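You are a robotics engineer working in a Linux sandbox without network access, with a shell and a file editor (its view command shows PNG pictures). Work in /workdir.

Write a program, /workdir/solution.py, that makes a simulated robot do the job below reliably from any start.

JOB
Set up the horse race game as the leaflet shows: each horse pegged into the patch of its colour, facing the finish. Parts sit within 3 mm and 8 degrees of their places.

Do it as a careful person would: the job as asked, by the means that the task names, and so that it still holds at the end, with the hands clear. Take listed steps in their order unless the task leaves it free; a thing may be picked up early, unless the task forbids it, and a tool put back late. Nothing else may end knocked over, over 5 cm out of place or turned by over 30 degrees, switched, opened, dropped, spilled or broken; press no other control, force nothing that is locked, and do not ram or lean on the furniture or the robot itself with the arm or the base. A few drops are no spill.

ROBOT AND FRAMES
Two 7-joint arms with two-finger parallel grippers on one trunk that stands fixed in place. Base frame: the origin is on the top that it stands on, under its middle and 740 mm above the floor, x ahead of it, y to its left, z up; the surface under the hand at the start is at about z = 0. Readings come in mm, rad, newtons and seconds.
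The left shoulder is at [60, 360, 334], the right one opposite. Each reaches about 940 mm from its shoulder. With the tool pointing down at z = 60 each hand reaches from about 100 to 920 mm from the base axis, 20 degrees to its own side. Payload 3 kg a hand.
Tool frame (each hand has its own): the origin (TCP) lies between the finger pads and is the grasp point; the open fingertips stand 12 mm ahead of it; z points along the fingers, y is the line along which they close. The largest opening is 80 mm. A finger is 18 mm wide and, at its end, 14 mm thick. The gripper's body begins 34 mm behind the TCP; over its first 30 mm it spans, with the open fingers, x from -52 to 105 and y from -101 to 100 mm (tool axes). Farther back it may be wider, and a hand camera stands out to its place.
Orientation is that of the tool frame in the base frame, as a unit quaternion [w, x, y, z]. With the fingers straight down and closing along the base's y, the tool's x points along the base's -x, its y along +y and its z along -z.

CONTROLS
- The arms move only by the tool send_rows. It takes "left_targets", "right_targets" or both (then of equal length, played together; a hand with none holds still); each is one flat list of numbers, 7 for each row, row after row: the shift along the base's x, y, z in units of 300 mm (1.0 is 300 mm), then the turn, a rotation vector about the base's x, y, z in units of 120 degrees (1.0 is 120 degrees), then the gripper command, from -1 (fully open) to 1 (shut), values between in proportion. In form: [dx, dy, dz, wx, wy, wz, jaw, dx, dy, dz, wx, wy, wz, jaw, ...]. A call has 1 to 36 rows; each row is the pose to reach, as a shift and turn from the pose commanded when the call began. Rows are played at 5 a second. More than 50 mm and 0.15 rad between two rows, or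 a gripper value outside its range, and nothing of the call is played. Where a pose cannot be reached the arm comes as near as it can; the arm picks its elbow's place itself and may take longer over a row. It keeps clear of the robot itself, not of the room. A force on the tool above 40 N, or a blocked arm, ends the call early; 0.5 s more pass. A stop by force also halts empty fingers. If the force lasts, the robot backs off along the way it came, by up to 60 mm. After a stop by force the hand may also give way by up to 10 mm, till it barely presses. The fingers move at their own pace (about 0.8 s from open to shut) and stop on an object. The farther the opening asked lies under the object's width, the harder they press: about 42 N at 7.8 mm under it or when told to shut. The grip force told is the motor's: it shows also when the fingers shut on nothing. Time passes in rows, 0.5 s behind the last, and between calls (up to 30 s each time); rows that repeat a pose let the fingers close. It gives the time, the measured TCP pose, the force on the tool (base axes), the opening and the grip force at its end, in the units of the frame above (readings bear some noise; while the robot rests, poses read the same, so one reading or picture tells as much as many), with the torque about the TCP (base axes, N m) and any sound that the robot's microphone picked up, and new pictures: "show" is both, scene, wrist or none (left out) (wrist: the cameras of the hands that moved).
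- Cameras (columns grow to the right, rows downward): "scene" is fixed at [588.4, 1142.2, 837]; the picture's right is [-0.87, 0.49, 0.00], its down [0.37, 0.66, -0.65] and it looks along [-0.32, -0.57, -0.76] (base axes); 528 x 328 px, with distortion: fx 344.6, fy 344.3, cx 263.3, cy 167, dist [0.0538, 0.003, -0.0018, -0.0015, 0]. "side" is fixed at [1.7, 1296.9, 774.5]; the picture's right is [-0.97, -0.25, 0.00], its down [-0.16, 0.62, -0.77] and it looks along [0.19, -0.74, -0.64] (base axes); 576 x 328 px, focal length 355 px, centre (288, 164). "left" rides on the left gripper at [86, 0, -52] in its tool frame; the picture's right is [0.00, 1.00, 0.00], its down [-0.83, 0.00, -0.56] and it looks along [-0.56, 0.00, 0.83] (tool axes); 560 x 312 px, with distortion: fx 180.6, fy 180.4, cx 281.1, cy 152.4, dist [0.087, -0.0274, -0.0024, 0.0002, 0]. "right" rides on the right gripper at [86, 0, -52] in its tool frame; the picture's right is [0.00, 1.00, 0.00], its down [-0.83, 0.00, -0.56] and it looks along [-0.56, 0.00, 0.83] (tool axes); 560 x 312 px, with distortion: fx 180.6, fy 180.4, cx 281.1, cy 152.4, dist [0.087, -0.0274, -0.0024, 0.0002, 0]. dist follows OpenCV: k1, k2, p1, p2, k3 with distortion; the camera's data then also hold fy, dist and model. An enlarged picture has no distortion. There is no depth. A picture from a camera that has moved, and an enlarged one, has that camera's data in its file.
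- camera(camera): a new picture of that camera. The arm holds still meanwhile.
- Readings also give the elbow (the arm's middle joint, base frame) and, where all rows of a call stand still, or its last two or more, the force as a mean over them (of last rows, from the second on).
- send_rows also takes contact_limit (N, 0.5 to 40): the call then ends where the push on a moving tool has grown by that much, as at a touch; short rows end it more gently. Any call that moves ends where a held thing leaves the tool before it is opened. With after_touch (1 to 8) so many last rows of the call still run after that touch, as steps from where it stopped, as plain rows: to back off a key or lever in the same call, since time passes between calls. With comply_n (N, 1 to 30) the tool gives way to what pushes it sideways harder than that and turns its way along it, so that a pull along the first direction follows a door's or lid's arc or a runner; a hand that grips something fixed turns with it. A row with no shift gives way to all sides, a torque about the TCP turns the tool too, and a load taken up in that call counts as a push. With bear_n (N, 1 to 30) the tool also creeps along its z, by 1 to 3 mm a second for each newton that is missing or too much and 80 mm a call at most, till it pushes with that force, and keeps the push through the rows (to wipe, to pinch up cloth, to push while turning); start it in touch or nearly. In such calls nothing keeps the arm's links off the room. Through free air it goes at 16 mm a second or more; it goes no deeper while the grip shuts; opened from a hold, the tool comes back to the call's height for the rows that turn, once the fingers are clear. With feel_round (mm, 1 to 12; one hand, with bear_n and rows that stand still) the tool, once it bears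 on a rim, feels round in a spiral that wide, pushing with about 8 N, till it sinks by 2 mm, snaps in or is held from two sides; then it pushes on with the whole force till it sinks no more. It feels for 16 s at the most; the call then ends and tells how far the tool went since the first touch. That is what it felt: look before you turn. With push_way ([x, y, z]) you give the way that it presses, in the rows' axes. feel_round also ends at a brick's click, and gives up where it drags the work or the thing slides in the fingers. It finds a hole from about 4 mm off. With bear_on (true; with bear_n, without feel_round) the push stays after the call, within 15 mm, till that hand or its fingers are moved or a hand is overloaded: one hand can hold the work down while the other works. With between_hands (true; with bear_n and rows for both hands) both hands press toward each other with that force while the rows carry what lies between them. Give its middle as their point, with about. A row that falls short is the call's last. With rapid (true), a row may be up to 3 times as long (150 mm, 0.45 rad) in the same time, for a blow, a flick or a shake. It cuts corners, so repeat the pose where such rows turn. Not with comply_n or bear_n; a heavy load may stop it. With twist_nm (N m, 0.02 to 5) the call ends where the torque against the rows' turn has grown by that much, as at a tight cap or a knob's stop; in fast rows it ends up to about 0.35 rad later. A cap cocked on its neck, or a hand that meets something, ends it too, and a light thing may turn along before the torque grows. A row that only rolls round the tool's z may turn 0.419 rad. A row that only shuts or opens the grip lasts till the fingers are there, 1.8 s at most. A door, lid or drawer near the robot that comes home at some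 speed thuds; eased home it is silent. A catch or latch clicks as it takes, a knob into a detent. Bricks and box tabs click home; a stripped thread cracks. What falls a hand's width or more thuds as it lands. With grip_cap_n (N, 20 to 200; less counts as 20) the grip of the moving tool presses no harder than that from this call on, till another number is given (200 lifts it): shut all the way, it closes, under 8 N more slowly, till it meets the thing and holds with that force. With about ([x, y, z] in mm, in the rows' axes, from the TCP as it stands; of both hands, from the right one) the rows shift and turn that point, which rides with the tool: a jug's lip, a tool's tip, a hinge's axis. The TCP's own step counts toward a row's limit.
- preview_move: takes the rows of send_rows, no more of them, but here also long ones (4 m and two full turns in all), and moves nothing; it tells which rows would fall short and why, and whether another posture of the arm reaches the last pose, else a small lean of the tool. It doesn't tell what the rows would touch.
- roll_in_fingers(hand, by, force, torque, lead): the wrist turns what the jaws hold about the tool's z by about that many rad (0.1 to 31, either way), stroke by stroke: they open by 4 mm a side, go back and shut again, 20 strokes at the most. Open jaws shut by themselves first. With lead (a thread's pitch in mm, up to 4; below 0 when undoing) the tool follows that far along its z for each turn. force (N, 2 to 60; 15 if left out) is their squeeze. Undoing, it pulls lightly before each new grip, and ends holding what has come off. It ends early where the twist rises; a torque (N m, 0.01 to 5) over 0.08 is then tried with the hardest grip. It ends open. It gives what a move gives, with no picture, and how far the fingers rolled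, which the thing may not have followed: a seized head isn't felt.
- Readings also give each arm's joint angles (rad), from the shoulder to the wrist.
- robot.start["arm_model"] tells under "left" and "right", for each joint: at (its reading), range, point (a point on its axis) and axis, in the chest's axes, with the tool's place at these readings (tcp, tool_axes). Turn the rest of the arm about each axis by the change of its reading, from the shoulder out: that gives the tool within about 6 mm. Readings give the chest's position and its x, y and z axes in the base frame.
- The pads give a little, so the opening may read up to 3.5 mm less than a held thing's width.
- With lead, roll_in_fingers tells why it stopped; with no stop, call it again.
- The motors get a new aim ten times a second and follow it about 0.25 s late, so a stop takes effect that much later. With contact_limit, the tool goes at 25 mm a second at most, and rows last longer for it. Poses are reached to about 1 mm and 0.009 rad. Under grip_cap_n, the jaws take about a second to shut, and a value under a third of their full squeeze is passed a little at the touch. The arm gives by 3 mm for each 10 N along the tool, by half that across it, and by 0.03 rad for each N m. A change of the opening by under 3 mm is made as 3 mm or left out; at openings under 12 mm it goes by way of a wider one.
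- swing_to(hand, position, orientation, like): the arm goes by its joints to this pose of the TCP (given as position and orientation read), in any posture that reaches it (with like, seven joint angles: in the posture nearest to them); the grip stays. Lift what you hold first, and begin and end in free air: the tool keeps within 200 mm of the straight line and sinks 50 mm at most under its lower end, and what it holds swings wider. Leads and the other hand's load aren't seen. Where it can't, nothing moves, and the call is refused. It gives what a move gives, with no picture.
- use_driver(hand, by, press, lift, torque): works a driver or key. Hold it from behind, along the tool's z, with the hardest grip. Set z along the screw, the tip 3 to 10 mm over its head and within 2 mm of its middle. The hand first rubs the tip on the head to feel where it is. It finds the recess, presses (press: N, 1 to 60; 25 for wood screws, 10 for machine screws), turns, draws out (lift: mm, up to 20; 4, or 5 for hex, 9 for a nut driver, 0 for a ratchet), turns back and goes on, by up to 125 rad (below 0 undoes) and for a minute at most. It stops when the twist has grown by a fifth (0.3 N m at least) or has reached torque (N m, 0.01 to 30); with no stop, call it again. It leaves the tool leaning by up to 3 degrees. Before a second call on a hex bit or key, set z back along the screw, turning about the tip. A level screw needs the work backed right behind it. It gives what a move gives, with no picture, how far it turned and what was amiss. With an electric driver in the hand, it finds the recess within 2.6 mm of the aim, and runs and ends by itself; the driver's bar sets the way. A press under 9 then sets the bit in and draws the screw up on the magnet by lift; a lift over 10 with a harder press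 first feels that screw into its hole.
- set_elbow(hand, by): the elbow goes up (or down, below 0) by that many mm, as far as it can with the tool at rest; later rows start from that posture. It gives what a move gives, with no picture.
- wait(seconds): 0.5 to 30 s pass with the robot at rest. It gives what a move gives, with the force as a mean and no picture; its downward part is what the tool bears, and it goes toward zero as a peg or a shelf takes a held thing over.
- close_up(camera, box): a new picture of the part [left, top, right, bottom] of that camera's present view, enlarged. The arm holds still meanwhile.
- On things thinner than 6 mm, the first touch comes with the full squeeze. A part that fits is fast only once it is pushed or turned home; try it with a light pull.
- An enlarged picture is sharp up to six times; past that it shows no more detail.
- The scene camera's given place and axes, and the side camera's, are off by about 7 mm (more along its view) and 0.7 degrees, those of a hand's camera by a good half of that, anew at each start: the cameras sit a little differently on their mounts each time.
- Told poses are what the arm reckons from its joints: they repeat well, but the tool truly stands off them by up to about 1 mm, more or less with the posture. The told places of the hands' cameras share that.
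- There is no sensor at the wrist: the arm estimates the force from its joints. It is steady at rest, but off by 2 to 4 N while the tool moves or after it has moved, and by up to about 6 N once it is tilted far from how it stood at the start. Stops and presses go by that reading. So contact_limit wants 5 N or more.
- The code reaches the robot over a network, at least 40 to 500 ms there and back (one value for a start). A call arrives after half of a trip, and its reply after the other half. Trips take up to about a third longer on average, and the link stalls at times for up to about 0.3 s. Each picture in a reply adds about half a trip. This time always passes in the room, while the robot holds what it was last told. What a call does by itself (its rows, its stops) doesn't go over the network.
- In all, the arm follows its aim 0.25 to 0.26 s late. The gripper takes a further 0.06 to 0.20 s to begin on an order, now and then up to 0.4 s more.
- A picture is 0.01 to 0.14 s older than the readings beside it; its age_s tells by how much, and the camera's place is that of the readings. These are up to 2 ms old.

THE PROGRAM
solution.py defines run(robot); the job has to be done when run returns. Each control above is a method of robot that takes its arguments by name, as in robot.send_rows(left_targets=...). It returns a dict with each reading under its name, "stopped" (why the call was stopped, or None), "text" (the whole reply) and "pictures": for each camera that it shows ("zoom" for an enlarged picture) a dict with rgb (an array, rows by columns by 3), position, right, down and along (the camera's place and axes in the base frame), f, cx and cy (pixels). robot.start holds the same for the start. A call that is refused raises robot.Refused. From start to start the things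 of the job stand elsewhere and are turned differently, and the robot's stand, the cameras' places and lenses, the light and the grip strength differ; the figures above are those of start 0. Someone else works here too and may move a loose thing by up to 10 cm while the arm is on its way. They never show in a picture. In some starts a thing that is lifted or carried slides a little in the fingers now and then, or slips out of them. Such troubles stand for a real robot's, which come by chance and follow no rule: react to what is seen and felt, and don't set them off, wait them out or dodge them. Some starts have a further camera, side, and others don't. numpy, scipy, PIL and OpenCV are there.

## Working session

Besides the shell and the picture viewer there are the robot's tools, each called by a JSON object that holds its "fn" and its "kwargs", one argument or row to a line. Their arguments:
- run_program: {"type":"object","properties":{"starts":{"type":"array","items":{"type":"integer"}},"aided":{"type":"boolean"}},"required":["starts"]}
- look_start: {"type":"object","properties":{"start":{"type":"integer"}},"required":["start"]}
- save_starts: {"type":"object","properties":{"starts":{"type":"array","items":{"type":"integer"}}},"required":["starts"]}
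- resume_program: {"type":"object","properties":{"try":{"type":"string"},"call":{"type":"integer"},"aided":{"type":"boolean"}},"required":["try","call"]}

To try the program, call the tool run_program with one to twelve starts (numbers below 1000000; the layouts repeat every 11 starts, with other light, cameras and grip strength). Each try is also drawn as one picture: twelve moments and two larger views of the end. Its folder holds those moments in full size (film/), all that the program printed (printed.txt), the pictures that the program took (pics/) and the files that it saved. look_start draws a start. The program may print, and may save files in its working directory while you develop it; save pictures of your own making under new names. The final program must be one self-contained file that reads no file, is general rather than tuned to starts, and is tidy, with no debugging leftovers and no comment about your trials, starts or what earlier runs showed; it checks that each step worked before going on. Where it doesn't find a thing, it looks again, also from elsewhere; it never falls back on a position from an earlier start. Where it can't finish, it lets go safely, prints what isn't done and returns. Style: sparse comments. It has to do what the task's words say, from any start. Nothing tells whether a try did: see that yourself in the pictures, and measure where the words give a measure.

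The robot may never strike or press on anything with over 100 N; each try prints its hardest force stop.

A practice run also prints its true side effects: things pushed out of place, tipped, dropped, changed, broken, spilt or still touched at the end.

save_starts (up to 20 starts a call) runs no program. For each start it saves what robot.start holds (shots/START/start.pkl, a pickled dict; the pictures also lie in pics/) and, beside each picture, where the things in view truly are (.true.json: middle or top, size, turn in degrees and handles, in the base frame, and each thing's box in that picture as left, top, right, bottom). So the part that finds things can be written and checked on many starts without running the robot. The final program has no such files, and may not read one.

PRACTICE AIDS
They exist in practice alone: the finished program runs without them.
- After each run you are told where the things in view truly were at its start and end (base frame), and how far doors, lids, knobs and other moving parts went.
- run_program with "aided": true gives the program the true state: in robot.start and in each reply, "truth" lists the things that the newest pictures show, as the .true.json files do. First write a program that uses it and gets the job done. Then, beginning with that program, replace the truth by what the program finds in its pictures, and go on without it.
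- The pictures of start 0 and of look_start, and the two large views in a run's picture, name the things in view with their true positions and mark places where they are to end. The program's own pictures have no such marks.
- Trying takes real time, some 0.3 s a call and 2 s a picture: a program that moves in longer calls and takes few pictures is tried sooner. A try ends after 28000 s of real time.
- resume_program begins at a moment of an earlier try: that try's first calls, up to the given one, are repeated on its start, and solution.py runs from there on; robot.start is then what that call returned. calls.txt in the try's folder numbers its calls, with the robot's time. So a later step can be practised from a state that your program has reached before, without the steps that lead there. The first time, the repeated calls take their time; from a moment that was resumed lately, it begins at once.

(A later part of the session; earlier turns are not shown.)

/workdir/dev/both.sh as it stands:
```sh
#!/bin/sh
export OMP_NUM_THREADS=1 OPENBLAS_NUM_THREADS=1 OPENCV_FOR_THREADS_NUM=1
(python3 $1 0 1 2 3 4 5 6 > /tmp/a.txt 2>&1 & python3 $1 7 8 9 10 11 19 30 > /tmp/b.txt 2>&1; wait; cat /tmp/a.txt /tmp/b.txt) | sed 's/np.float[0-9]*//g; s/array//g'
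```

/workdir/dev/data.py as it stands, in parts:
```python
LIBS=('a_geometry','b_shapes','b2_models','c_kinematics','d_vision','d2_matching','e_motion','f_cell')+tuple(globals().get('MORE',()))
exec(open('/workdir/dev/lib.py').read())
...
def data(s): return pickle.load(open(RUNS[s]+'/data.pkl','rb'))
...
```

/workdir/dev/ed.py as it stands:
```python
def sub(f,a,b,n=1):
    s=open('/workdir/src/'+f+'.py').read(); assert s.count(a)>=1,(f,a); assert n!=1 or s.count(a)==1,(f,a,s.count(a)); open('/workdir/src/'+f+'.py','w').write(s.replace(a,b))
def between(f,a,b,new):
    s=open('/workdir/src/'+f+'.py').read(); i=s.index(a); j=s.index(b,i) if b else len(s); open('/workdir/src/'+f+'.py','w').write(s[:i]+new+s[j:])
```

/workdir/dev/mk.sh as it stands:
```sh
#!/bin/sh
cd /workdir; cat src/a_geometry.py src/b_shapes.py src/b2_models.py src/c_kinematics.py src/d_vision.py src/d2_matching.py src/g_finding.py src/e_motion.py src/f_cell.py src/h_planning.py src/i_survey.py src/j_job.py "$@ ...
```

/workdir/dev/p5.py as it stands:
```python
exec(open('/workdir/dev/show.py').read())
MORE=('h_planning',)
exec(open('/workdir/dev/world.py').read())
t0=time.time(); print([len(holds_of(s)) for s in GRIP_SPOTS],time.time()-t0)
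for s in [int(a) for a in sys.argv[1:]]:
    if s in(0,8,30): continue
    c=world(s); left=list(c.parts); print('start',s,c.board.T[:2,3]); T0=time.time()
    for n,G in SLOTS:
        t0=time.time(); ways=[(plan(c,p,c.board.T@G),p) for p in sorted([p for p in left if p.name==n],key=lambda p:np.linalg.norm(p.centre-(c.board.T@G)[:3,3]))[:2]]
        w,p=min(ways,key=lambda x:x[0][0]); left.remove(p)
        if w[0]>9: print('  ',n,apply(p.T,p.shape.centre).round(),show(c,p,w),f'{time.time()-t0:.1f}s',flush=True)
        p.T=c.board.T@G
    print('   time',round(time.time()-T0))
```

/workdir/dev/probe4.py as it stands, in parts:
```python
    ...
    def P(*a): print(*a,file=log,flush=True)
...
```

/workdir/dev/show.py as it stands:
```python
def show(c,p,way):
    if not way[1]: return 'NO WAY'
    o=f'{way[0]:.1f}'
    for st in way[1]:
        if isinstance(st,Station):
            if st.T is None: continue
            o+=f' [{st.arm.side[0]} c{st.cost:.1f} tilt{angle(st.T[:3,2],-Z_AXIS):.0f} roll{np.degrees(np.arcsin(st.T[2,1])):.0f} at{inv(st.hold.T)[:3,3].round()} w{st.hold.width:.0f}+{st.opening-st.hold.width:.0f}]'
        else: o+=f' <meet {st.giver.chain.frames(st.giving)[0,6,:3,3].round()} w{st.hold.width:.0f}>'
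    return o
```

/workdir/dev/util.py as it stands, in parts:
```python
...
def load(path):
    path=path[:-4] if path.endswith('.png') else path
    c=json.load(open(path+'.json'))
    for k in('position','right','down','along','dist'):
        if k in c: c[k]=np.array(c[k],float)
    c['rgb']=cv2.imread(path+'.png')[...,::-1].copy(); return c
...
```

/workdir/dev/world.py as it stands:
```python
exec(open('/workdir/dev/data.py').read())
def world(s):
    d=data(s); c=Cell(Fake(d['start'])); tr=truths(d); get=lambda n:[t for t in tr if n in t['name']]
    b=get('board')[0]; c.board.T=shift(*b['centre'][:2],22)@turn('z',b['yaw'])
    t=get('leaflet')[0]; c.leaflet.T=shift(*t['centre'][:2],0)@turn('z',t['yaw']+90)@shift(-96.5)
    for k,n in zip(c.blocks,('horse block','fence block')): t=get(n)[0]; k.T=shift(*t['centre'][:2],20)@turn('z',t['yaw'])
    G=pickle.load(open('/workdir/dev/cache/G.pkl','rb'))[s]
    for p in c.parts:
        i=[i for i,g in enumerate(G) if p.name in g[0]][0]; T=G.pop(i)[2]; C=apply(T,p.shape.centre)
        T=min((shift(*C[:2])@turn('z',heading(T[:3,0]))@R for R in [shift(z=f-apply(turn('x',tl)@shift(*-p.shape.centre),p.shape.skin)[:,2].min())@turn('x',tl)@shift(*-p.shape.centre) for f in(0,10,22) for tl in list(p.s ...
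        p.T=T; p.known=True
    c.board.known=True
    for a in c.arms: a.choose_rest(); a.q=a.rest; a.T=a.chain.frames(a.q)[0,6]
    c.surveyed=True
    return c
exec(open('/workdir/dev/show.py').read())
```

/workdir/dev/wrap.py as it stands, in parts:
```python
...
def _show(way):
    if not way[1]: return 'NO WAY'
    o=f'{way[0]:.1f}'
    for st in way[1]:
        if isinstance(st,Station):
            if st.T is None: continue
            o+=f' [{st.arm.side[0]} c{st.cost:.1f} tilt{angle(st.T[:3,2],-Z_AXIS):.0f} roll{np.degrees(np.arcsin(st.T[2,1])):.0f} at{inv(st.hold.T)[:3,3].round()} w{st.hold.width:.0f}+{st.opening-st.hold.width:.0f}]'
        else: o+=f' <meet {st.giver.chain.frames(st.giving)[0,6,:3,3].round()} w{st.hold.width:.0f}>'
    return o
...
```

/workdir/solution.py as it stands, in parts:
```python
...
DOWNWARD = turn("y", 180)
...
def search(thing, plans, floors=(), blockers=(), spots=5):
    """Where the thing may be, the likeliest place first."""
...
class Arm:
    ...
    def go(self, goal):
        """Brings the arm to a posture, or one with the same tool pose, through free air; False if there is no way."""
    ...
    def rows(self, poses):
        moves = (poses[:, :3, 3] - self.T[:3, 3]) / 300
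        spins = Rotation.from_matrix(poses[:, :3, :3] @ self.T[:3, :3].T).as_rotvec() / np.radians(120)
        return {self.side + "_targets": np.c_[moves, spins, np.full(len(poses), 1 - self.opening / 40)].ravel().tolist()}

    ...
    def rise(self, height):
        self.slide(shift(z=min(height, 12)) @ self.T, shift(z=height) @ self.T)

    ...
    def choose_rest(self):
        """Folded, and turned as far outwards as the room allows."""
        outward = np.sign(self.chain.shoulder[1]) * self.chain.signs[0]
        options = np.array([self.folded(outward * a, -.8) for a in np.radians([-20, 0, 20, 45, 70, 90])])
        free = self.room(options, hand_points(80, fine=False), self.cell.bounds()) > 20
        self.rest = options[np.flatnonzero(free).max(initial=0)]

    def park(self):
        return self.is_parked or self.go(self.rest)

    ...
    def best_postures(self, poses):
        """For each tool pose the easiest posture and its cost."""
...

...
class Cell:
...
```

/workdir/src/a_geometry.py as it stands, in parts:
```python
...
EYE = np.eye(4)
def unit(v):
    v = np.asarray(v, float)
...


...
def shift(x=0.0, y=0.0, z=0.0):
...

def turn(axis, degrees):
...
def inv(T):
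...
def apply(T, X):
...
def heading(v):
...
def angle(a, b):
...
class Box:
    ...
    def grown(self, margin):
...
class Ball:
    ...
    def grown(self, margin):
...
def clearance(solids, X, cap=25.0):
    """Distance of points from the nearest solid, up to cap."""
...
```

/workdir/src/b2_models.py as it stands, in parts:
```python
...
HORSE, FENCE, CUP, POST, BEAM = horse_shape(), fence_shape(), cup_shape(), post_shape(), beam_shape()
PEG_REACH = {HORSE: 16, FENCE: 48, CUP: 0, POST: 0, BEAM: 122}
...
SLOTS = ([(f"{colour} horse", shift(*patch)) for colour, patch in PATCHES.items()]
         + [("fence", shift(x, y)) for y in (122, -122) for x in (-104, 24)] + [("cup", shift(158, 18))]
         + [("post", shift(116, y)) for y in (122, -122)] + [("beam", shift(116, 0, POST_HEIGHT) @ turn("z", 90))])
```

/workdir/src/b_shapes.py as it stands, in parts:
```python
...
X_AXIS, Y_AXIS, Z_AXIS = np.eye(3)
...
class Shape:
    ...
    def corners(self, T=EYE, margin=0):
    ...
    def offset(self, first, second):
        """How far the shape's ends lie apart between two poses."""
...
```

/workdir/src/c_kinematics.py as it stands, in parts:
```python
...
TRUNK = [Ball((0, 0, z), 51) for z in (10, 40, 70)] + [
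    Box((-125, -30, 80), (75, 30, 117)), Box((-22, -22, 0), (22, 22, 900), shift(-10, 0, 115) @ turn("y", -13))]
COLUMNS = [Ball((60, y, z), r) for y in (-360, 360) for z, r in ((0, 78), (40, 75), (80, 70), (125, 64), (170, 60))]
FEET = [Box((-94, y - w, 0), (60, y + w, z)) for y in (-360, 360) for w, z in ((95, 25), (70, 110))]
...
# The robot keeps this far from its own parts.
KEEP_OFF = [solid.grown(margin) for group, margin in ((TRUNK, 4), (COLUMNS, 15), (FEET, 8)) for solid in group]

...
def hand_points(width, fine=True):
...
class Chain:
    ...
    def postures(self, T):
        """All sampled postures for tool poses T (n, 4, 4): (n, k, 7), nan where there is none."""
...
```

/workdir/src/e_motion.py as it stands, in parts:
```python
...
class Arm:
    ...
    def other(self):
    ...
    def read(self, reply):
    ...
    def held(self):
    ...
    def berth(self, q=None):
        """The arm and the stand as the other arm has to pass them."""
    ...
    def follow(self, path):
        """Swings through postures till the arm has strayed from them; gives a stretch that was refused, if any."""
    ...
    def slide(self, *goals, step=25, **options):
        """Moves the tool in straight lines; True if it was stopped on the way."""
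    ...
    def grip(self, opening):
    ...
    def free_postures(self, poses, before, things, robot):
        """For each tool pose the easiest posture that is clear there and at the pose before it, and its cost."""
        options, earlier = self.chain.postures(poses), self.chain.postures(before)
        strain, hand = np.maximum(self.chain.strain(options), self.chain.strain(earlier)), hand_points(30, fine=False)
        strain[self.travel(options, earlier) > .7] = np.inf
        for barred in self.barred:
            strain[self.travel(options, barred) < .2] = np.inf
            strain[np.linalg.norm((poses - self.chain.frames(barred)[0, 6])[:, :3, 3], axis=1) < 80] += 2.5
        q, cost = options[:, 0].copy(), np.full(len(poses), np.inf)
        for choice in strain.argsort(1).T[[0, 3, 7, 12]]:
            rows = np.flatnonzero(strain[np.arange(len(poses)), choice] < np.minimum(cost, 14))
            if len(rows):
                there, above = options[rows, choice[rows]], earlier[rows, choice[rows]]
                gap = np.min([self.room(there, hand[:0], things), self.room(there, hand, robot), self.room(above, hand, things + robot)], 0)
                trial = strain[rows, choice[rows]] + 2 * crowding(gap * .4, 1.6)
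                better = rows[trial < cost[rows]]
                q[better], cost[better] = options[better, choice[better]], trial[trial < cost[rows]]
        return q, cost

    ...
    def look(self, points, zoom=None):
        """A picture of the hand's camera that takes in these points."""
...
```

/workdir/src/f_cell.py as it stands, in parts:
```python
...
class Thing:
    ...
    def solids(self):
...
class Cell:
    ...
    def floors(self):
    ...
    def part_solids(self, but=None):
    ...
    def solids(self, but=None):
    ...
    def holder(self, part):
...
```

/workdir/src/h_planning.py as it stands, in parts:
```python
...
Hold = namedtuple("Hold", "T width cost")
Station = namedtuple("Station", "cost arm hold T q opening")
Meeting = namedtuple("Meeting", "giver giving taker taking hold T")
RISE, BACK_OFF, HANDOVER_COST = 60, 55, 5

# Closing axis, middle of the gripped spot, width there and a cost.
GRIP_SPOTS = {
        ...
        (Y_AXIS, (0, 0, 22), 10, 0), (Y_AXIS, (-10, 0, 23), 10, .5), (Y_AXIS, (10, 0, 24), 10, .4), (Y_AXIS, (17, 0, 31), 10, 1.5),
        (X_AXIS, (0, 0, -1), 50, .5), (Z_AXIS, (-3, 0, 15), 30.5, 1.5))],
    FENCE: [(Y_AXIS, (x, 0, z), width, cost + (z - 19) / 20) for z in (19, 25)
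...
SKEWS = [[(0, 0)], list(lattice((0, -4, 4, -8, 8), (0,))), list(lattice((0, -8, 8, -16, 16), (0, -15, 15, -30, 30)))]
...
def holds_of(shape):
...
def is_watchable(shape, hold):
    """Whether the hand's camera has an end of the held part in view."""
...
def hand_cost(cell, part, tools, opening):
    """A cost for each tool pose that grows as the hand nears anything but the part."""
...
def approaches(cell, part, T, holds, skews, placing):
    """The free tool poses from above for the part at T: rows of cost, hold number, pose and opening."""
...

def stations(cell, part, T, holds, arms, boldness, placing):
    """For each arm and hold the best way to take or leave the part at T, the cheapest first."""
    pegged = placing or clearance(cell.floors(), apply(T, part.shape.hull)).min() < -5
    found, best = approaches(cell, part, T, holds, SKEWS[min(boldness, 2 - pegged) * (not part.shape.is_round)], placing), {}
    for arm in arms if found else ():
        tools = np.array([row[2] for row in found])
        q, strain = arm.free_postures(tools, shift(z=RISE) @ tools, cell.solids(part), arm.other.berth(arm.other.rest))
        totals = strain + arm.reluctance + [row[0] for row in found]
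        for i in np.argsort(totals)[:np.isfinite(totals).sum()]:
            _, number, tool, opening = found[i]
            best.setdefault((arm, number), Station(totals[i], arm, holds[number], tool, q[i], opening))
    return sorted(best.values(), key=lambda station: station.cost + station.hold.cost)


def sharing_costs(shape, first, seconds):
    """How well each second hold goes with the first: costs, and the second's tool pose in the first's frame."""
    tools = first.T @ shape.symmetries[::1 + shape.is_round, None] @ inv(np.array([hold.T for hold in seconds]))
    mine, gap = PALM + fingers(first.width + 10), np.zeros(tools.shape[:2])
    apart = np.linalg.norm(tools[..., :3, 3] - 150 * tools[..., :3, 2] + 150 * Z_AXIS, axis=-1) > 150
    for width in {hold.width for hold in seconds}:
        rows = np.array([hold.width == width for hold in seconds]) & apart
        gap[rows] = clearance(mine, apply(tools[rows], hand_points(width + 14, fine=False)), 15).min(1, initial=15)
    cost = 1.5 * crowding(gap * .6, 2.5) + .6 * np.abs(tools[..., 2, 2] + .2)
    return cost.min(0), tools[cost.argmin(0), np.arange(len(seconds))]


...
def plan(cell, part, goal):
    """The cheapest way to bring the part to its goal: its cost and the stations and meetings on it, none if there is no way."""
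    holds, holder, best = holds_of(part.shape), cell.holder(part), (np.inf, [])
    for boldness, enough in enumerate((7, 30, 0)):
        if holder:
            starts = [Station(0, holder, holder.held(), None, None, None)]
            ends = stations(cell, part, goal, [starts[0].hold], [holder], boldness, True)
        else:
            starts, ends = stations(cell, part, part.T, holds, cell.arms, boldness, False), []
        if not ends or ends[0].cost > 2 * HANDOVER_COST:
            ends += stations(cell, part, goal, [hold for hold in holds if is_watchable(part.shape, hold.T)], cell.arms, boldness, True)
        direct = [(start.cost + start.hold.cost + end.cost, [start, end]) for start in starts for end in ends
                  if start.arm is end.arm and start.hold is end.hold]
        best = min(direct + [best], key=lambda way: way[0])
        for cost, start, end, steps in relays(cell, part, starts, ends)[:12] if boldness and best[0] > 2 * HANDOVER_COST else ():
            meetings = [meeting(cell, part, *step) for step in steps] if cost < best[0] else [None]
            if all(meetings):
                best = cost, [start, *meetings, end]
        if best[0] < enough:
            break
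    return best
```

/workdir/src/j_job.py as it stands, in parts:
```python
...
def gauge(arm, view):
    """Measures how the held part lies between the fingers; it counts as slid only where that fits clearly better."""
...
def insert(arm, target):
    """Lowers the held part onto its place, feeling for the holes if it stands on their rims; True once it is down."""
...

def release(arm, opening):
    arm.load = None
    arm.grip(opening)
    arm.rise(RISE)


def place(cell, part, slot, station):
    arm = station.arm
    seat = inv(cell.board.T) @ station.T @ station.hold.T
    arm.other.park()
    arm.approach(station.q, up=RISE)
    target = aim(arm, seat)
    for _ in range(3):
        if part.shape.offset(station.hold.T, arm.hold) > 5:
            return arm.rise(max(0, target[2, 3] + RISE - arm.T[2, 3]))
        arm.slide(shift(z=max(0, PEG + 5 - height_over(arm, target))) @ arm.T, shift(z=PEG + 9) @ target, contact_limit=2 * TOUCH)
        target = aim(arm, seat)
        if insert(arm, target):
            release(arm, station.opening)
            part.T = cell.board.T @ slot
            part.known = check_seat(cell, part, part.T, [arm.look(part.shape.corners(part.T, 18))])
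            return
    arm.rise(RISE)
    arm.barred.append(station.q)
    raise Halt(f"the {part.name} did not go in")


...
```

View /workdir/start0/pics/000_scene.png

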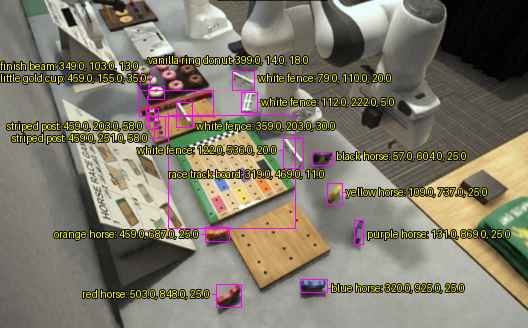

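```bash
cd /workdir && cat > /tmp/e.py <<'E'
exec(open('/workdir/dev/ed.py').read())
sub('c_kinematics','''KEEP_OFF = [solid.grown(margin) for group, margin in ((TRUNK, 4), (COLUMNS, 15), (FEET, 8)) for solid in group]''',
'''KEEP_OFF = ([solid.grown(4) for solid in TRUNK] + [solid.grown(8) for solid in FEET]
            + [Ball((60, y, z), 97) for y in (-354, 354) for z in (0, 35, 70, 105, 140)])''')
sub('h_planning','''Station = namedtuple("Station", "cost arm hold T q opening")''','''Station = namedtuple("Station", "cost arm hold T q opening closing")''')
sub('h_planning','''RISE, BACK_OFF, HANDOVER_COST = 60, 55, 5
''','''RISE, BACK_OFF, HANDOVER_COST = 60, 55, 5
AJAR, OVERSHOOT = 15, 6
''')
between('h_planning','def stations(','def sharing_costs(','''def stations(cell, part, found, holds, arms, closing=EYE):
    """For each arm and hold the best of the approaches, the cheapest first. Closing is a move that has to follow."""
    best, tools = {}, np.array([row[2] for row in found])
    for arm in arms if found else ():
        q, strain = arm.free_postures(closing @ tools, shift(z=RISE) @ tools, cell.solids(part), arm.other.berth(arm.other.rest))
        totals = strain + arm.reluctance + [row[0] + HANDOVER_COST * (closing is not EYE) for row in found]
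        for i in np.argsort(totals)[:np.isfinite(totals).sum()]:
            _, number, tool, opening = found[i]
            best.setdefault((arm, number), Station(totals[i], arm, holds[number], tool, q[i], opening, closing))
    return sorted(best.values(), key=lambda station: station.cost + station.hold.cost)


def takings(cell, part, holds, boldness):
    pegged = clearance(cell.floors(), apply(part.T, part.shape.hull)).min() < -5
    skews = SKEWS[min(boldness, 2 - pegged) * (not part.shape.is_round)]
    return stations(cell, part, approaches(cell, part, part.T, holds, skews, False), holds, cell.arms)


def hinged_leavings(cell, fence, goal, holds, arms, end):
    """Ways to set a fence ajar, with the peg at one end in its hole, and then to push its other end home."""
    reach = end * PEG_REACH[FENCE]
    yaw = end * AJAR * np.sign((inv(cell.board.T) @ goal)[1, 3])
    T = goal @ shift(reach) @ turn("z", yaw) @ shift(z=3) @ turn("y", end * 4.2) @ shift(-reach)
    if clearance(cell.part_solids(fence), apply(T, FENCE.hull)).min() < 3:
        return []
    free, home = (apply(place, np.array([-1.1 * reach, 0, 25])) * [1, 1, 0] for place in (T, goal))
    closing = shift(*home + OVERSHOOT * unit(home - free)) @ turn("z", yaw / 2) @ shift(*-free)
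    found = [(cost, number, tool, opening) for cost, number, tool, opening in approaches(cell, fence, T, holds, SKEWS[0], True)
             if np.linalg.norm((tool[:3, 3] - free)[:2]) < 9 and hand_cost(cell, fence, closing @ tool[None], opening + 6) < np.inf]
    return stations(cell, fence, found, holds, arms, closing)


def leavings(cell, part, goal, holds, arms, boldness):
    skews = SKEWS[min(boldness, 1) * (not part.shape.is_round)]
    found = stations(cell, part, approaches(cell, part, goal, holds, skews, True), holds, arms)
    if part.shape is FENCE and boldness and not any(station.cost < HANDOVER_COST + 2 for station in found):
        found += [station for end in (1, -1) for station in hinged_leavings(cell, part, goal, holds, arms, end)]
    return sorted(found, key=lambda station: station.cost + station.hold.cost)


''')
sub('h_planning','''[Station(0, holder, holder.held(), None, None, None)]
            ends = stations(cell, part, goal, [starts[0].hold], [holder], boldness, True)''','''[Station(0, holder, holder.held(), None, None, None, None)]
            ends = leavings(cell, part, goal, [starts[0].hold], [holder], boldness)''')
sub('h_planning','''stations(cell, part, part.T, holds, cell.arms, boldness, False), []''','''takings(cell, part, holds, boldness), []''')
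sub('h_planning','''ends += stations(cell, part, goal, [hold for hold in holds if is_watchable(part.shape, hold.T)], cell.arms, boldness, True)''','''ends += leavings(cell, part, goal, [hold for hold in holds if is_watchable(part.shape, hold.T)], cell.arms, boldness)''')
sub('j_job','''def release(arm, opening):''','''def push_home(arm, closing):
    """Turns a fence that stands ajar about its one peg, between loosened fingers, till the other peg drops in.

    False, with the fence still held, if that first peg is not in its hole.
    """
    fence, hold = arm.load, arm.hold
    gauge(arm, arm.look(FENCE.corners(fence.T, 12)))
    if FENCE.offset(hold, arm.hold) > 3.5:
        return False
    arm.load = None
    arm.grip(19)
    beyond = closing @ arm.T
    back = shift(*OVERSHOOT * unit((arm.T - beyond)[:3, 3])) @ beyond
    arm.slide(beyond, step=2, contact_limit=6)
    arm.slide(back, step=3)
    return True


def release(arm, opening):''')
sub('j_job','''        if insert(arm, target):
            release(arm, station.opening)
''','''        if insert(arm, target) and (station.closing is EYE or push_home(arm, station.closing)):
            release(arm, station.opening + 6 * (station.closing is not EYE))
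''')
for f in ('/workdir/dev/show.py','/workdir/dev/wrap.py'):
    s=open(f).read().replace("+{st.opening-st.hold.width:.0f}]'","+{st.opening-st.hold.width:.0f}{\"\" if st.closing is EYE else \" HINGE\"}]'"); open(f,'w').write(s)
E
python3 /tmp/e.py && sh dev/both.sh dev/p5.py
```

```text
[445, 536, 115, 247, 162] 1.2536792755126953
start 1 [361. 276.]
   time 58
start 2 [335. 180.]
   time 54
start 3 [333.  36.]
   time 37
start 4 [310. 385.]
   fence [225. 102.  30.] NO WAY 17.1s
   time 45
start 5 [343. 383.]
   purple horse [184. 678.   7.] 12.7 [l c0.8 tilt15 roll-0 at[ -6. -13.  15.] w30+14] <meet [492. 316. 187.] w10> [r c0.8 tilt30 roll0 at[17. -0. 31.] w10+7] 1.6s
   fence [219.  75.  30.] 9.4 [r c1.1 tilt30 roll0 at[-50.   0.  23.] w10+14] [r c6.4 tilt26 roll-0 at[-50.   0.  23.] w10+7 HINGE] 8.1s
   time 36
start 6 [325. 272.]
   black horse [519. 642.  25.] 14.0 [l c1.9 tilt60 roll0 at[21.  0. 33.] w10+14] [l c10.3 tilt60 roll-8 at[21.  0. 33.] w10+7] 3.0s
   fence [321. -11.  30.] 9.3 [l c1.1 tilt45 roll0 at[54.  0. 25.] w10+14] [l c5.6 tilt45 roll0 at[54.  0. 25.] w10+7] 13.7s
   time 65
[445, 536, 115, 247, 162] 1.255199909210205
start 7 [335. 380.]
   black horse [178. 645.   6.] 21.8 [l c2.3 tilt3 roll3 at[ -3. -13.  15.] w30+14] <meet [309. 307. 187.] w50> <meet [297. 291. 182.] w10> [l c3.5 tilt45 roll0 at[-13.  -0.  26.] w10+7] 3.1s
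   purple horse [135. 489.  25.] 15.3 [l c10.8 tilt46 roll8 at[-6. -0. 28.] w10+34] [l c3.4 tilt45 roll0 at[-6. -0. 28.] w10+7] 9.0s
   fence [110. 140.  20.] 17.1 [r c0.9 tilt0 roll0 at[-24.   0.  19.] w8+14] <meet [390. 271. 176.] w10> [l c9.2 tilt56 roll0 at[48.  0. 19.] w10+7 HINGE] 13.9s
   time 61
start 9 [339. 478.]
   time 56
start 10 [318. -27.]
   time 30
start 11 [319. 469.]
   fence [110. 222.   5.] 27.8 [l c8.6 tilt15 roll0 at[-33.  13.  18.] w20+14] <meet [508. 373. 199.] w8> <meet [493. 369. 171.] w8> [l c5.6 tilt15 roll0 at[24.  0. 19.] w8+7] 5.0s
   time 43
start 19 [ 341. -512.]
   purple horse [ 138. -474.   25.] 15.6 [r c9.4 tilt60 roll0 at[24.  0. 35.] w10+32] [r c3.6 tilt60 roll0 at[24.  0. 35.] w10+7] 8.7s
   fence [ 116. -596.   20.] 11.0 [r c1.0 tilt45 roll0 at[54.  0. 31.] w10+14] [r c7.0 tilt46 roll8 at[54.  0. 31.] w10+7] 12.4s
   time 57
```

```bash
cd /workdir && cat > dev/p7.py <<'E'
exec(open('/workdir/dev/show.py').read())
MORE=('h_planning',)
exec(open('/workdir/dev/world.py').read())
c=world(int(sys.argv[1])); left=list(c.parts); print(c.board.T[:3,3],heading(c.board.T[:3,0]))
_st=stations
def stations(cell,part,found,holds,arms,closing=EYE):
    r=_st(cell,part,found,holds,arms,closing)
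    print(len(found),len(r))
    for row in found:
        t=closing@row[2]; print('  ',round(row[0],1),round(angle(t[:3,2],-Z_AXIS)),row[2][:3,3].round(),t[:3,3].round(),t[:3,2],clearance(KEEP_OFF,apply(t,hand_points(30,False)),60).min().round(1),[a.free_postures(t[None],shift(z=RISE)@row[2][None],c.solids(p),a.other.berth(a.other.rest))[1].round(1) for a in c.arms],[a.chain.strain(a.chain.postures(t[None])).min().round(1) for a in c.arms])
    return r
for k,(n,G) in enumerate(SLOTS):
    p=[p for p in left if p.name==n][0]; left.remove(p)
    if k==9:
        for end in (1,-1): hinged_leavings(c,p,c.board.T@G,holds_of(FENCE),c.arms,end)
    p.T=c.board.T@G
E
python3 dev/p7.py 4 | sed 's/np.float[0-9]*//g; s/array//g' | awk '$2>=44 || NF<3' | head -60
```

```text
[310. 385.  22.] -91.0
48 0
68 0
   2.5 56 [211. 320.  51.] [179. 313.  51.] [-0.3   0.77 -0.56] -1.8 [([inf]), ([inf])] [(0.5), (0.7)]
   2.5 56 [212. 316.  54.] [181. 310.  54.] [-0.3   0.77 -0.56] 0.7 [([inf]), ([inf])] [(0.5), (0.7)]
   2.5 56 [213. 313.  56.] [182. 307.  56.] [-0.3   0.77 -0.56] 2.8 [([inf]), ([inf])] [(0.4), (0.8)]
   2.5 56 [211. 320.  57.] [179. 314.  57.] [-0.3   0.77 -0.56] -2.7 [([inf]), ([inf])] [(0.6), (0.7)]
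   2.5 56 [212. 316.  59.] [180. 310.  59.] [-0.3   0.77 -0.56] -0.4 [([inf]), ([inf])] [(0.5), (0.7)]
   2.5 56 [213. 313.  62.] [182. 307.  62.] [-0.3   0.77 -0.56] 1.8 [([inf]), ([inf])] [(0.5), (0.8)]
```

```bash
cd /workdir && cat > dev/probe3.py <<'E'


# PROBE
import pickle,re
def run(robot):
    cell=Cell(robot); L,Rr=cell.arms; out=[]; log=open('log.txt','w'); rng=np.random.default_rng(0)
    cell.board.T=shift(310,385,22)@turn('z',-91); cell.board.known=True
    for a in cell.arms:
        if a.T[2,3]<335: a.rise(335-a.T[2,3])
    for a in cell.arms: a.choose_rest(); a.park()
    a=Rr; cell.surveyed=True
    for width in (17,70):
      a.grip(width)
      for yaw in range(0,360,40):
        poses=np.array([shift(330,200,260)@turn('z',yaw)@DOWNWARD]); q,c=a.best_postures(poses)
        if c[0]>9 or not a.go(q[0]): continue
        for _ in range(16 if width<20 else 6):
            for _ in range(200):
                b=rng.uniform(-75,20); u=np.array([np.cos(np.radians(b)),np.sin(np.radians(b)),0])
                R=turn('z',yaw+rng.uniform(-20,20))@DOWNWARD@turn('y',rng.choice([0,15,30,45,60,-15,-30]))
                z=rng.choice([20,50,60]); ds=np.arange(330,80,-1.)
                T=np.array([shift(*(np.array([60,354,z])+d*u))@R for d in ds])
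                g=clearance(KEEP_OFF,apply(T,hand_points(width,False)),80).min(1); k=np.argmax(g<28)
                if a.chain.strain(a.chain.postures(T[[k,-1]])).min(1).max()<2.5 and g.min()<0: break
            else: continue
            T=np.array([shift(*(np.array([60,354,z])+d*u))@R for d in np.r_[ds[k]+40,ds[k]-2*np.arange(35)]])
            text=robot.preview_move(**a.rows(T))['text']
            m=re.search(r'\(row (\d+): ([^;]*); short by ([\d.]+) mm and ([\d.]+)',text)
            out.append(dict(T=T,u=u,width=width,text=text,m=m and m.groups(),qo=a.other.q))
            print(width,yaw,m and m.groups(),file=log,flush=True)
    pickle.dump(out,open('probe.pkl','wb'))
E
dev/mk.sh dev/probe3.py && python3 -c "import ast;ast.parse(open('solution.py').read())"
```

```text
(no output)
```

{"fn": "run_program", "kwargs": {
  "starts": [4],
  "aided": true
}}

```text
start 4: the program ran to its end; ended at 96 s after 227 calls; force stops 0; side effects: none; picture: runs/022_start4/film.png
truly, at the start (base frame, mm): race track board middle [310.0, 385.0, 11.0], turned -91.0 degrees; red horse middle [527.0, 663.0, 25.0], turned -47.0 degrees; blue horse middle [157.0, 776.0, 25.0], turned -36.0 degrees; yellow horse middle [250.0, 637.0, 35.0], turned -90.0 degrees; purple horse middle [484.0, 814.0, 25.0], turned -153.0 degrees; orange horse middle [59.0, 637.0, 25.0], turned -143.0 degrees; black horse middle [377.0, 809.0, 25.0], turned 11.0 degrees; white fence middle [225.0, 102.0, 30.0], turned -90.0 degrees; white fence middle [270.0, 102.0, 30.0], turned -90.0 degrees; white fence middle [315.0, 102.0, 30.0], turned -90.0 degrees; white fence middle [549.0, 97.0, 20.0], turned 47.0 degrees; striped post middle [415.0, 150.0, 58.0], turned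 -90.0 degrees; striped post middle [415.0, 102.0, 58.0], turned -90.0 degrees; little gold cup middle [129.0, 180.0, 25.0], turned 147.0 degrees; finish beam middle [274.0, -6.0, 13.0], turned -89.0 degrees; vanilla ring donut middle [399.0, -86.0, 18.0], turned -82.0 degrees
truly, at the end (base frame, mm): race track board middle [310.0, 385.0, 11.0], turned -91.0 degrees; red horse middle [527.0, 663.0, 25.0], turned -47.0 degrees; blue horse middle [157.0, 776.0, 25.0], turned -36.0 degrees; yellow horse middle [250.0, 637.0, 35.0], turned -90.0 degrees; purple horse middle [484.0, 814.0, 25.0], turned -153.0 degrees; orange horse middle [59.0, 637.0, 25.0], turned -143.0 degrees; black horse middle [377.0, 809.0, 25.0], turned 11.0 degrees; white fence middle [225.0, 102.0, 30.0], turned -90.0 degrees; white fence middle [270.0, 102.0, 30.0], turned -90.0 degrees; white fence middle [315.0, 102.0, 30.0], turned -90.0 degrees; white fence middle [549.0, 97.0, 20.0], turned 47.0 degrees; striped post middle [415.0, 150.0, 58.0], turned -90.0 degrees; striped post middle [415.0, 102.0, 58.0], turned -90.0 degrees; little gold cup middle [129.0, 180.0, 25.0], turned 147.0 degrees; finish beam middle [274.0, -6.0, 13.0], turned -89.0 degrees; fence block middle [325.0, 102.0, 10.0], turned -90.0 degrees
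```

```bash
cd /workdir && cat > dev/s11.py <<'E'
MORE=('h_planning',)
exec(open('/workdir/dev/data.py').read())
D=pickle.load(open(glob.glob('/workdir/runs/022*/probe.pkl')[0],'rb')); print(len(D))
L=[]
for r in D:
    m=r['m']
    if m and 'body' in m[1] and int(m[0])>2 and float(m[3])<.01:
        T=shift(*r['u']*float(m[2]))@r['T'][int(m[0])-1]; P=hand_points(r['width']); X=apply(T,P)
        d=np.linalg.norm(X-np.c_[0*X[:,0]+60,0*X[:,0]+354,X[:,2].clip(0,140)],axis=1); i=d.argmin(); L.append((T,r['width'],d[i],P[i]))
    else: print(m)
for T,w,d,p in sorted(L,key=lambda x:x[2]): print(w,round(d),p.round(),'tilt',round(angle(T[:3,2],-Z_AXIS)),T[:3,3].round())
pickle.dump(L,open('/workdir/dev/cache/col.pkl','wb'))
E
python3 dev/s11.py | sed 's/np.float[0-9]*//g; s/array//g' | cut -c1-120
```

```text
198
('2', 'the arm would meet the other arm', '30.0', '0.0')
('1', 'the arm would meet the other arm', '116.0', '0.192')
('21', 'the arm would meet the other arm', '4.0', '0.0')
('16', 'the arm would meet the other arm', '4.0', '0.0')
('1', 'the arm is stretched', '11.0', '0.035')
None
('18', 'the arm would meet the other arm', '4.0', '0.0')
('2', 'the arm would meet the other arm', '6.0', '0.0')
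('13', 'the arm would meet the other arm', '4.0', '0.0')
('15', 'the arm would meet the other arm', '4.0', '0.0')
None
None
('20', 'the arm would meet the other arm', '4.0', '0.0')
None
('1', 'the arm would meet the other arm', '62.0', '0.052')
('32', 'the arm would meet the other arm', '4.0', '0.0')
('22', 'the arm would meet the other arm', '3.0', '0.0')
None
('19', 'the arm would meet the other arm', '4.0', '0.0')
None
('14', 'the arm would meet the other arm', '4.0', '0.0')
('19', 'the arm would meet the other arm', '3.0', '0.0')
None
('2', 'the arm would meet the other arm', '19.0', '0.0')
('2', 'the arm would meet the other arm', '10.0', '0.0')
('1', 'the arm would meet the other arm', '68.0', '0.122')
('1', 'the arm would meet the other arm', '84.0', '0.07')
('1', 'the arm would meet the other arm', '34.0', '0.035')
('2', 'the arm would meet the other arm', '38.0', '0.0')
None
('2', 'the arm would meet the other arm', '9.0', '0.0')
('13', 'the arm would meet the other arm', '3.0', '0.0')
('8', 'the arm would meet the other arm', '4.0', '0.0')
None
('2', "the arm would meet the robot's body", '36.0', '0.0')
('2', "the arm would meet the robot's body", '22.0', '0.0')
('1', 'the arm would meet the other arm', '120.0', '0.209')
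('1', "the arm would meet the robot's body", '68.0', '0.227')
('2', "the arm would meet the robot's body", '36.0', '0.0')
('6', 'the arm would meet the other arm', '5.0', '0.0')
('15', 'the arm would meet the other arm', '4.0', '0.0')
('2', "the arm would meet the robot's body", '17.0', '0.0')
('1', 'the arm would meet the other arm', '108.0', '0.192')
None
('17', 'the arm would meet the other arm', '4.0', '0.0')
('1', 'the arm is stretched', '11.0', '0.0')
('2', "the arm would meet the robot's body", '30.0', '0.0')
('12', 'the arm would meet the other arm', '4.0', '0.0')
('2', 'the arm would meet the other arm', '20.0', '0.0')
('16', 'the arm would meet the other arm', '4.0', '0.0')
('4', 'the arm would meet the other arm', '4.0', '0.0')
('8', 'the arm would meet the other arm', '5.0', '0.0')
None
None
('2', 'the arm would meet the other arm', '16.0', '0.0')
('17', 'the arm would meet the other arm', '4.0', '0.0')
None
('19', 'the arm would meet the other arm', '4.0', '0.0')
('1', 'the arm would meet the other arm', '37.0', '0.087')
('17', 'the arm would meet the other arm', '4.0', '0.0')
None
None
None
None
('13', 'the arm would meet the other arm', '5.0', '0.0')
None
('15', 'the arm would meet the other arm', '4.0', '0.0')
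('16', 'the arm would meet the other arm', '4.0', '0.0')
('2', 'the arm would meet the other arm', '30.0', '0.0')
('1', 'the arm would meet the other arm', '32.0', '0.035')
('1', "the arm would meet the robot's body", '78.0', '0.244')
('1', 'the arm would meet the other arm', '141.0', '0.279')
('12', 'the arm would meet the other arm', '5.0', '0.0')
('15', 'the arm would meet the other arm', '3.0', '0.0')
('2', "the arm would meet the robot's body", '39.0', '0.0')
('15', 'the arm would meet the other arm', '3.0', '0.0')
('11', 'the arm would meet the other arm', '4.0', '0.0')
17 71 [  36.   92. -152.] tilt 30 [266. 402.  20.]
70 79 [  36.   92. -152.] tilt 30 [259. 287.  20.]
17 80 [ 97.   0. -43.] tilt 45 [151. 282.  60.]
17 82 [ 97.  13. -43.] tilt 45 [174. 320.  60.]
17 85 [ -36.   92. -110.] tilt 0 [221. 312.  20.]
17 86 [  36.   92. -131.] tilt 30 [262. 281.  60.]
70 87 [  36.   92. -110.] tilt 15 [254. 316.  50.]
70 89 [  36.   92. -110.] tilt 15 [193. 205.  50.]
17 90 [  36.   92. -152.] tilt 30 [278. 358.  20.]
70 90 [ -36.   92. -110.] tilt 0 [216. 264.  50.]
17 91 [  9. -24.  12.] tilt 60 [173. 351.  20.]
70 91 [  21. -102.  -40.] tilt 30 [148. 198.  50.]
17 91 [ 97.  13. -43.] tilt 45 [130. 244.  50.]
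17 91 [-20. 102. -40.] tilt 30 [180. 245.  60.]
17 91 [  21. -102.  -40.] tilt 30 [154. 230.  50.]
70 92 [ -20. -102. -110.] tilt 45 [248. 245.  20.]
17 92 [  21. -102.  -40.] tilt 30 [201. 273.  20.]
17 93 [ -20.  102. -110.] tilt 30 [165. 165.  60.]
17 93 [  21. -102.  -40.] tilt 15 [187. 258.  20.]
70 93 [ -20. -102. -110.] tilt 60 [245. 205.  20.]
17 93 [  21. -102.  -40.] tilt 30 [217. 291.  50.]
70 93 [  21. -102.  -40.] tilt 45 [152. 237.  50.]
17 94 [-20. 102. -40.] tilt 30 [228. 298.  20.]
17 94 [-20. 102. -40.] tilt 15 [190. 260.  50.]
17 94 [ 21. 102. -40.] tilt 45 [138. 200.  50.]
17 94 [ 21. 102. -40.] tilt 30 [135. 177.  60.]
70 94 [ -20.  102. -110.] tilt 15 [165. 177.  20.]
17 94 [  21. -102. -110.] tilt 15 [166. 181.  60.]
17 94 [ 21. 102. -40.] tilt 60 [114. 173.  60.]
17 94 [-20. 102. -87.] tilt 0 [168. 194.  50.]
17 95 [113.  13. -67.] tilt 30 [284. 316.  20.]
17 95 [-20. 102. -40.] tilt 30 [154. 251.  50.]
17 95 [-20. 102. -40.] tilt 15 [213. 298.  50.]
17 95 [113.  13. -67.] tilt 30 [159. 249.  20.]
17 95 [113. -13. -67.] tilt 0 [176. 180.  60.]
17 95 [113.  13. -67.] tilt 0 [163. 172.  50.]
70 95 [113. -13. -67.] tilt 15 [165. 198.  20.]
17 95 [  21. -102.  -40.] tilt 30 [240. 298.  20.]
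17 95 [ 21. 102. -40.] tilt 15 [228. 266.  60.]
17 95 [ -20.  102. -110.] tilt 0 [181. 197.  20.]
17 95 [ -20. -102.  -87.] tilt 15 [156. 174.  60.]
17 95 [  21. -102.  -40.] tilt 15 [236. 331.  60.]
70 96 [ -20. -102.  -98.] tilt 15 [228. 236.  50.]
70 96 [ -20. -102. -110.] tilt 15 [266. 378.  50.]
17 96 [113.  13. -67.] tilt 15 [176. 253.  20.]
70 96 [  36.   92. -110.] tilt 0 [185. 206.  20.]
17 96 [ 21. 102. -87.] tilt 0 [165. 185.  50.]
70 96 [  21. -102.  -75.] tilt 0 [157. 179.  60.]
70 96 [  21.  102. -110.] tilt 15 [217. 217.  20.]
17 96 [-17.  96. -34.] tilt 30 [171. 272.  20.]
70 96 [113.  13. -67.] tilt 15 [178. 233.  50.]
17 96 [ -20. -102.  -40.] tilt 30 [214. 269.  20.]
17 96 [113. -13. -67.] tilt 0 [174. 184.  60.]
17 96 [-20. 102. -40.] tilt 30 [240. 412.  20.]
70 96 [113.  13. -67.] tilt 30 [280. 393.  20.]
17 97 [  21. -102.  -40.] tilt 15 [229. 254.  60.]
17 97 [ -20. -102. -110.] tilt 15 [170. 185.  50.]
17 97 [  11. -102.  -98.] tilt 30 [144. 165.  20.]
17 97 [ 97.  13. -43.] tilt 45 [172. 277.  20.]
17 97 [113.  13. -67.] tilt 30 [217. 313.  20.]
17 97 [  21.  102. -110.] tilt 30 [235. 224.  20.]
70 97 [  21. -102.  -40.] tilt 45 [249. 374.  20.]
17 97 [ -20. -102.  -87.] tilt 0 [135. 168.  50.]
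17 97 [ -20. -102.  -87.] tilt 15 [247. 268.  60.]
70 97 [113.  13. -67.] tilt 0 [247. 261.  60.]
70 97 [113.  13. -67.] tilt 15 [211. 238.  50.]
17 98 [113.  13. -67.] tilt 30 [222. 336.  20.]
70 98 [  21.  102. -110.] tilt 0 [216. 226.  20.]
70 98 [-20. 102. -40.] tilt 15 [249. 296.  50.]
17 98 [ -10. -102. -110.] tilt 30 [262. 297.  50.]
70 98 [  21. -102.  -40.] tilt 15 [258. 331.  50.]
17 98 [113. -13. -67.] tilt 15 [190. 179.  60.]
70 98 [  21. -102.  -40.] tilt 30 [256. 343.  60.]
17 98 [-53. -17. -72.] tilt 0 [142. 224.  60.]
70 98 [-53. -17. -72.] tilt 0 [142. 225.  60.]
17 99 [ -20. -102.  -40.] tilt 15 [218. 233.  60.]
17 99 [ 97. -13. -43.] tilt 45 [191. 310.  20.]
70 99 [113.  13. -67.] tilt 15 [254. 239.  50.]
17 99 [  21.  102. -110.] tilt 30 [217. 207.  50.]
17 99 [-53.  17. -45.] tilt 30 [125. 250.  20.]
17 99 [-20.  89. -40.] tilt 15 [198. 326.  20.]
17 99 [113. -13. -67.] tilt 15 [232. 333.  60.]
17 99 [  11. -102.  -52.] tilt 30 [221. 232.  60.]
17 99 [ 97. -13. -43.] tilt 30 [209. 320.  60.]
70 99 [113. -13. -67.] tilt 0 [216. 248.  20.]
17 99 [113.  13. -67.] tilt 15 [264. 356.  20.]
17 100 [ -36.  -50. -152.] tilt 45 [285. 273.  60.]
17 100 [-53. -17. -45.] tilt 15 [161. 255.  20.]
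17 100 [  21. -102.  -40.] tilt 45 [261. 330.  50.]
17 100 [113. -13. -67.] tilt 15 [236. 346.  20.]
17 100 [-53.  17. -45.] tilt 30 [163. 283.  20.]
17 100 [-53.  17. -45.] tilt 30 [181. 310.  60.]
17 100 [ 9.  8. 12.] tilt 60 [115. 253.  50.]
17 100 [ -20. -102. -110.] tilt 30 [283. 330.  50.]
17 100 [-53.  17. -45.] tilt 30 [186. 326.  20.]
17 100 [  9. -24.  12.] tilt 60 [157. 273.  50.]
70 101 [-53. -17. -45.] tilt 30 [151. 264.  50.]
70 101 [-53.   6. -45.] tilt 30 [153. 272.  60.]
17 101 [  9. -24.  12.] tilt 60 [156. 272.  50.]
17 101 [-17.  87. -34.] tilt 30 [189. 337.  60.]
17 101 [-53. -17. -45.] tilt 30 [165. 281.  20.]
17 101 [ 9. 24. 12.] tilt 60 [178. 317.  50.]
17 101 [  21. -102. -110.] tilt 0 [155. 210.  20.]
17 102 [-10. 102. -63.] tilt 30 [265. 343.  60.]
17 102 [  0. 102. -40.] tilt 30 [260. 308.  60.]
17 102 [ 11. 102. -63.] tilt 15 [250. 279.  20.]
17 102 [ 11. 102. -63.] tilt 15 [231. 242.  50.]
17 102 [  0. 102. -63.] tilt 15 [227. 235.  60.]
17 102 [  9. -24.  12.] tilt 60 [170. 307.  50.]
17 102 [  0. 102. -63.] tilt 30 [259. 411.  60.]
17 103 [ 9.  8. 12.] tilt 60 [159. 289.  50.]
17 103 [ 21. 102. -87.] tilt 30 [274. 366.  60.]
70 103 [ -20. -102. -110.] tilt 15 [194. 200.  20.]
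70 104 [  21. -102. -110.] tilt 15 [120. 166.  20.]
70 105 [  0. 102. -98.] tilt 15 [269. 356.  20.]
17 107 [  21. -102. -110.] tilt 15 [238. 263.  20.]
70 109 [ -36.  -50. -152.] tilt 45 [269. 234.  50.]
70 115 [ -36.  -50. -152.] tilt 30 [273. 285.  20.]
70 117 [ -36.  -50. -152.] tilt 45 [309. 422.  20.]
70 119 [ -36.  -22. -152.] tilt 30 [265. 258.  20.]
17 223 [ -20. -102.  -40.] tilt 45 [200.  57.  50.]
```

```bash
cd /workdir && cat > /tmp/e.py <<'E'
exec(open('/workdir/dev/ed.py').read())
sub('e_motion','hand_points(30, fine=False)','hand_points(20, fine=False)')
sub('h_planning','shift(*home + OVERSHOOT * unit(home - free))','shift(*home)')
sub('h_planning','AJAR, OVERSHOOT = 15, 6\n','AJAR = 15\n')
sub('h_planning','(X_AXIS, (0, 0, -1), 50, .5),','(X_AXIS, (0, 0, 22), 62, 1.5), (X_AXIS, (0, 0, -1), 50, .5),')
sub('j_job','''    beyond = closing @ arm.T
    back = shift(*OVERSHOOT * unit((arm.T - beyond)[:3, 3])) @ beyond
    arm.slide(beyond, step=2, contact_limit=6)
    arm.slide(back, step=3)
''','''    home = closing @ arm.T
    arm.slide(shift(*6 * unit((home - arm.T)[:3, 3])) @ home, step=2, contact_limit=6)
    arm.slide(home, step=3)
''')
sub('c_kinematics','Ball((60, y, z), 97)','Ball((60, y, z), 96)')
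E
python3 /tmp/e.py && sed -i 's/if w\[0\]>9:/if w[0]>9 or "w62" in show(c,p,w):/' dev/p5.py && sh dev/both.sh dev/p5.py
```

```text
[583, 536, 115, 247, 162] 1.5342774391174316
start 1 [361. 276.]
   time 54
start 2 [335. 180.]
   yellow horse [102. 172.  25.] 2.1 [r c0.3 tilt15 roll0 at[ 0.  0. 22.] w62+14] [r c0.3 tilt15 roll0 at[ 0.  0. 22.] w62+7] 0.7s
   time 51
start 3 [333.  36.]
   time 38
start 4 [310. 385.]
   black horse [378. 808.  25.] 4.9 [l c1.1 tilt45 roll0 at[-0.  0. 22.] w62+14] [l c2.3 tilt45 roll0 at[-0.  0. 22.] w62+7] 0.5s
   fence [225. 102.  30.] 16.4 [l c3.0 tilt60 roll0 at[55.  0. 29.] w10+14] [l c10.5 tilt56 roll0 at[55.  0. 29.] w10+7 HINGE] 9.9s
   time 40
start 5 [343. 383.]
   black horse [353. 828.  25.] 4.3 [l c0.5 tilt30 roll0 at[-0. -0. 22.] w62+14] [l c2.3 tilt30 roll0 at[-0. -0. 22.] w62+7] 0.4s
   purple horse [184. 678.   7.] 12.7 [l c0.8 tilt15 roll-0 at[ -6. -13.  15.] w30+14] <meet [492. 316. 187.] w10> [r c0.8 tilt30 roll0 at[17. -0. 31.] w10+7] 1.8s
   time 35
start 6 [325. 272.]
   black horse [519. 642.  25.] 9.5 [l c5.4 tilt46 roll8 at[-0.  3. 25.] w62+16] [l c2.3 tilt45 roll0 at[-0.  3. 25.] w62+7] 3.1s
   fence [321. -11.  30.] 9.1 [l c1.1 tilt45 roll0 at[54.  0. 25.] w10+14] [l c5.4 tilt45 roll0 at[54.  0. 25.] w10+7] 10.2s
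   time 53
[583, 536, 115, 247, 162] 1.536728858947754
start 7 [335. 380.]
   black horse [178. 645.   6.] 21.8 [l c2.3 tilt3 roll3 at[ -3. -13.  15.] w30+14] <meet [309. 307. 187.] w50> <meet [297. 291. 182.] w10> [l c3.5 tilt45 roll0 at[-13.  -0.  26.] w10+7] 3.3s
   purple horse [135. 489.  25.] 8.2 [l c4.4 tilt15 roll0 at[ 0.  0. 22.] w62+14] [l c2.2 tilt15 roll0 at[ 0.  0. 22.] w62+7] 3.0s
   fence [110. 140.  20.] 16.9 [r c0.8 tilt0 roll0 at[-24.   0.  19.] w8+14] <meet [390. 271. 176.] w10> [l c9.2 tilt56 roll0 at[48.  0. 19.] w10+7 HINGE] 12.4s
   time 52
start 9 [339. 478.]
   purple horse [ 93. 646.  25.] 3.2 [l c0.5 tilt30 roll0 at[ 0.  2. 26.] w62+14] [l c0.9 tilt30 roll0 at[ 0.  2. 26.] w62+7] 0.4s
   time 53
start 10 [318. -27.]
   time 32
start 11 [319. 469.]
   fence [110. 222.   5.] 27.5 [l c8.3 tilt15 roll0 at[-33.  13.  18.] w20+14] <meet [508. 373. 199.] w8> <meet [493. 369. 171.] w8> [l c5.6 tilt15 roll0 at[24.  0. 19.] w8+7] 5.3s
   time 45
start 19 [ 341. -512.]
   black horse [ 547. -170.   25.] 4.5 [r c0.7 tilt30 roll0 at[-0. -0. 22.] w62+14] [r c2.3 tilt30 roll0 at[-0. -0. 22.] w62+7] 0.5s
   purple horse [ 138. -474.   25.] 10.8 [r c7.2 tilt15 roll0 at[ 0.  0. 22.] w62+14] [r c2.1 tilt15 roll0 at[ 0.  0. 22.] w62+7] 3.5s
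   fence [ 116. -596.   20.] 11.0 [r c1.0 tilt45 roll0 at[54.  0. 31.] w10+14] [r c7.0 tilt46 roll8 at[54.  0. 31.] w10+7] 11.4s
   time 49
```

```bash
cd /workdir && dev/mk.sh dev/wrap.py && python3 -m pyflakes solution.py 2>/dev/null | head; python3 -c "import ast;ast.parse(open('solution.py').read())"; df -h /workdir | tail -1
```

```text
/dev/vda        252G  2.5G   79G   3% /
```

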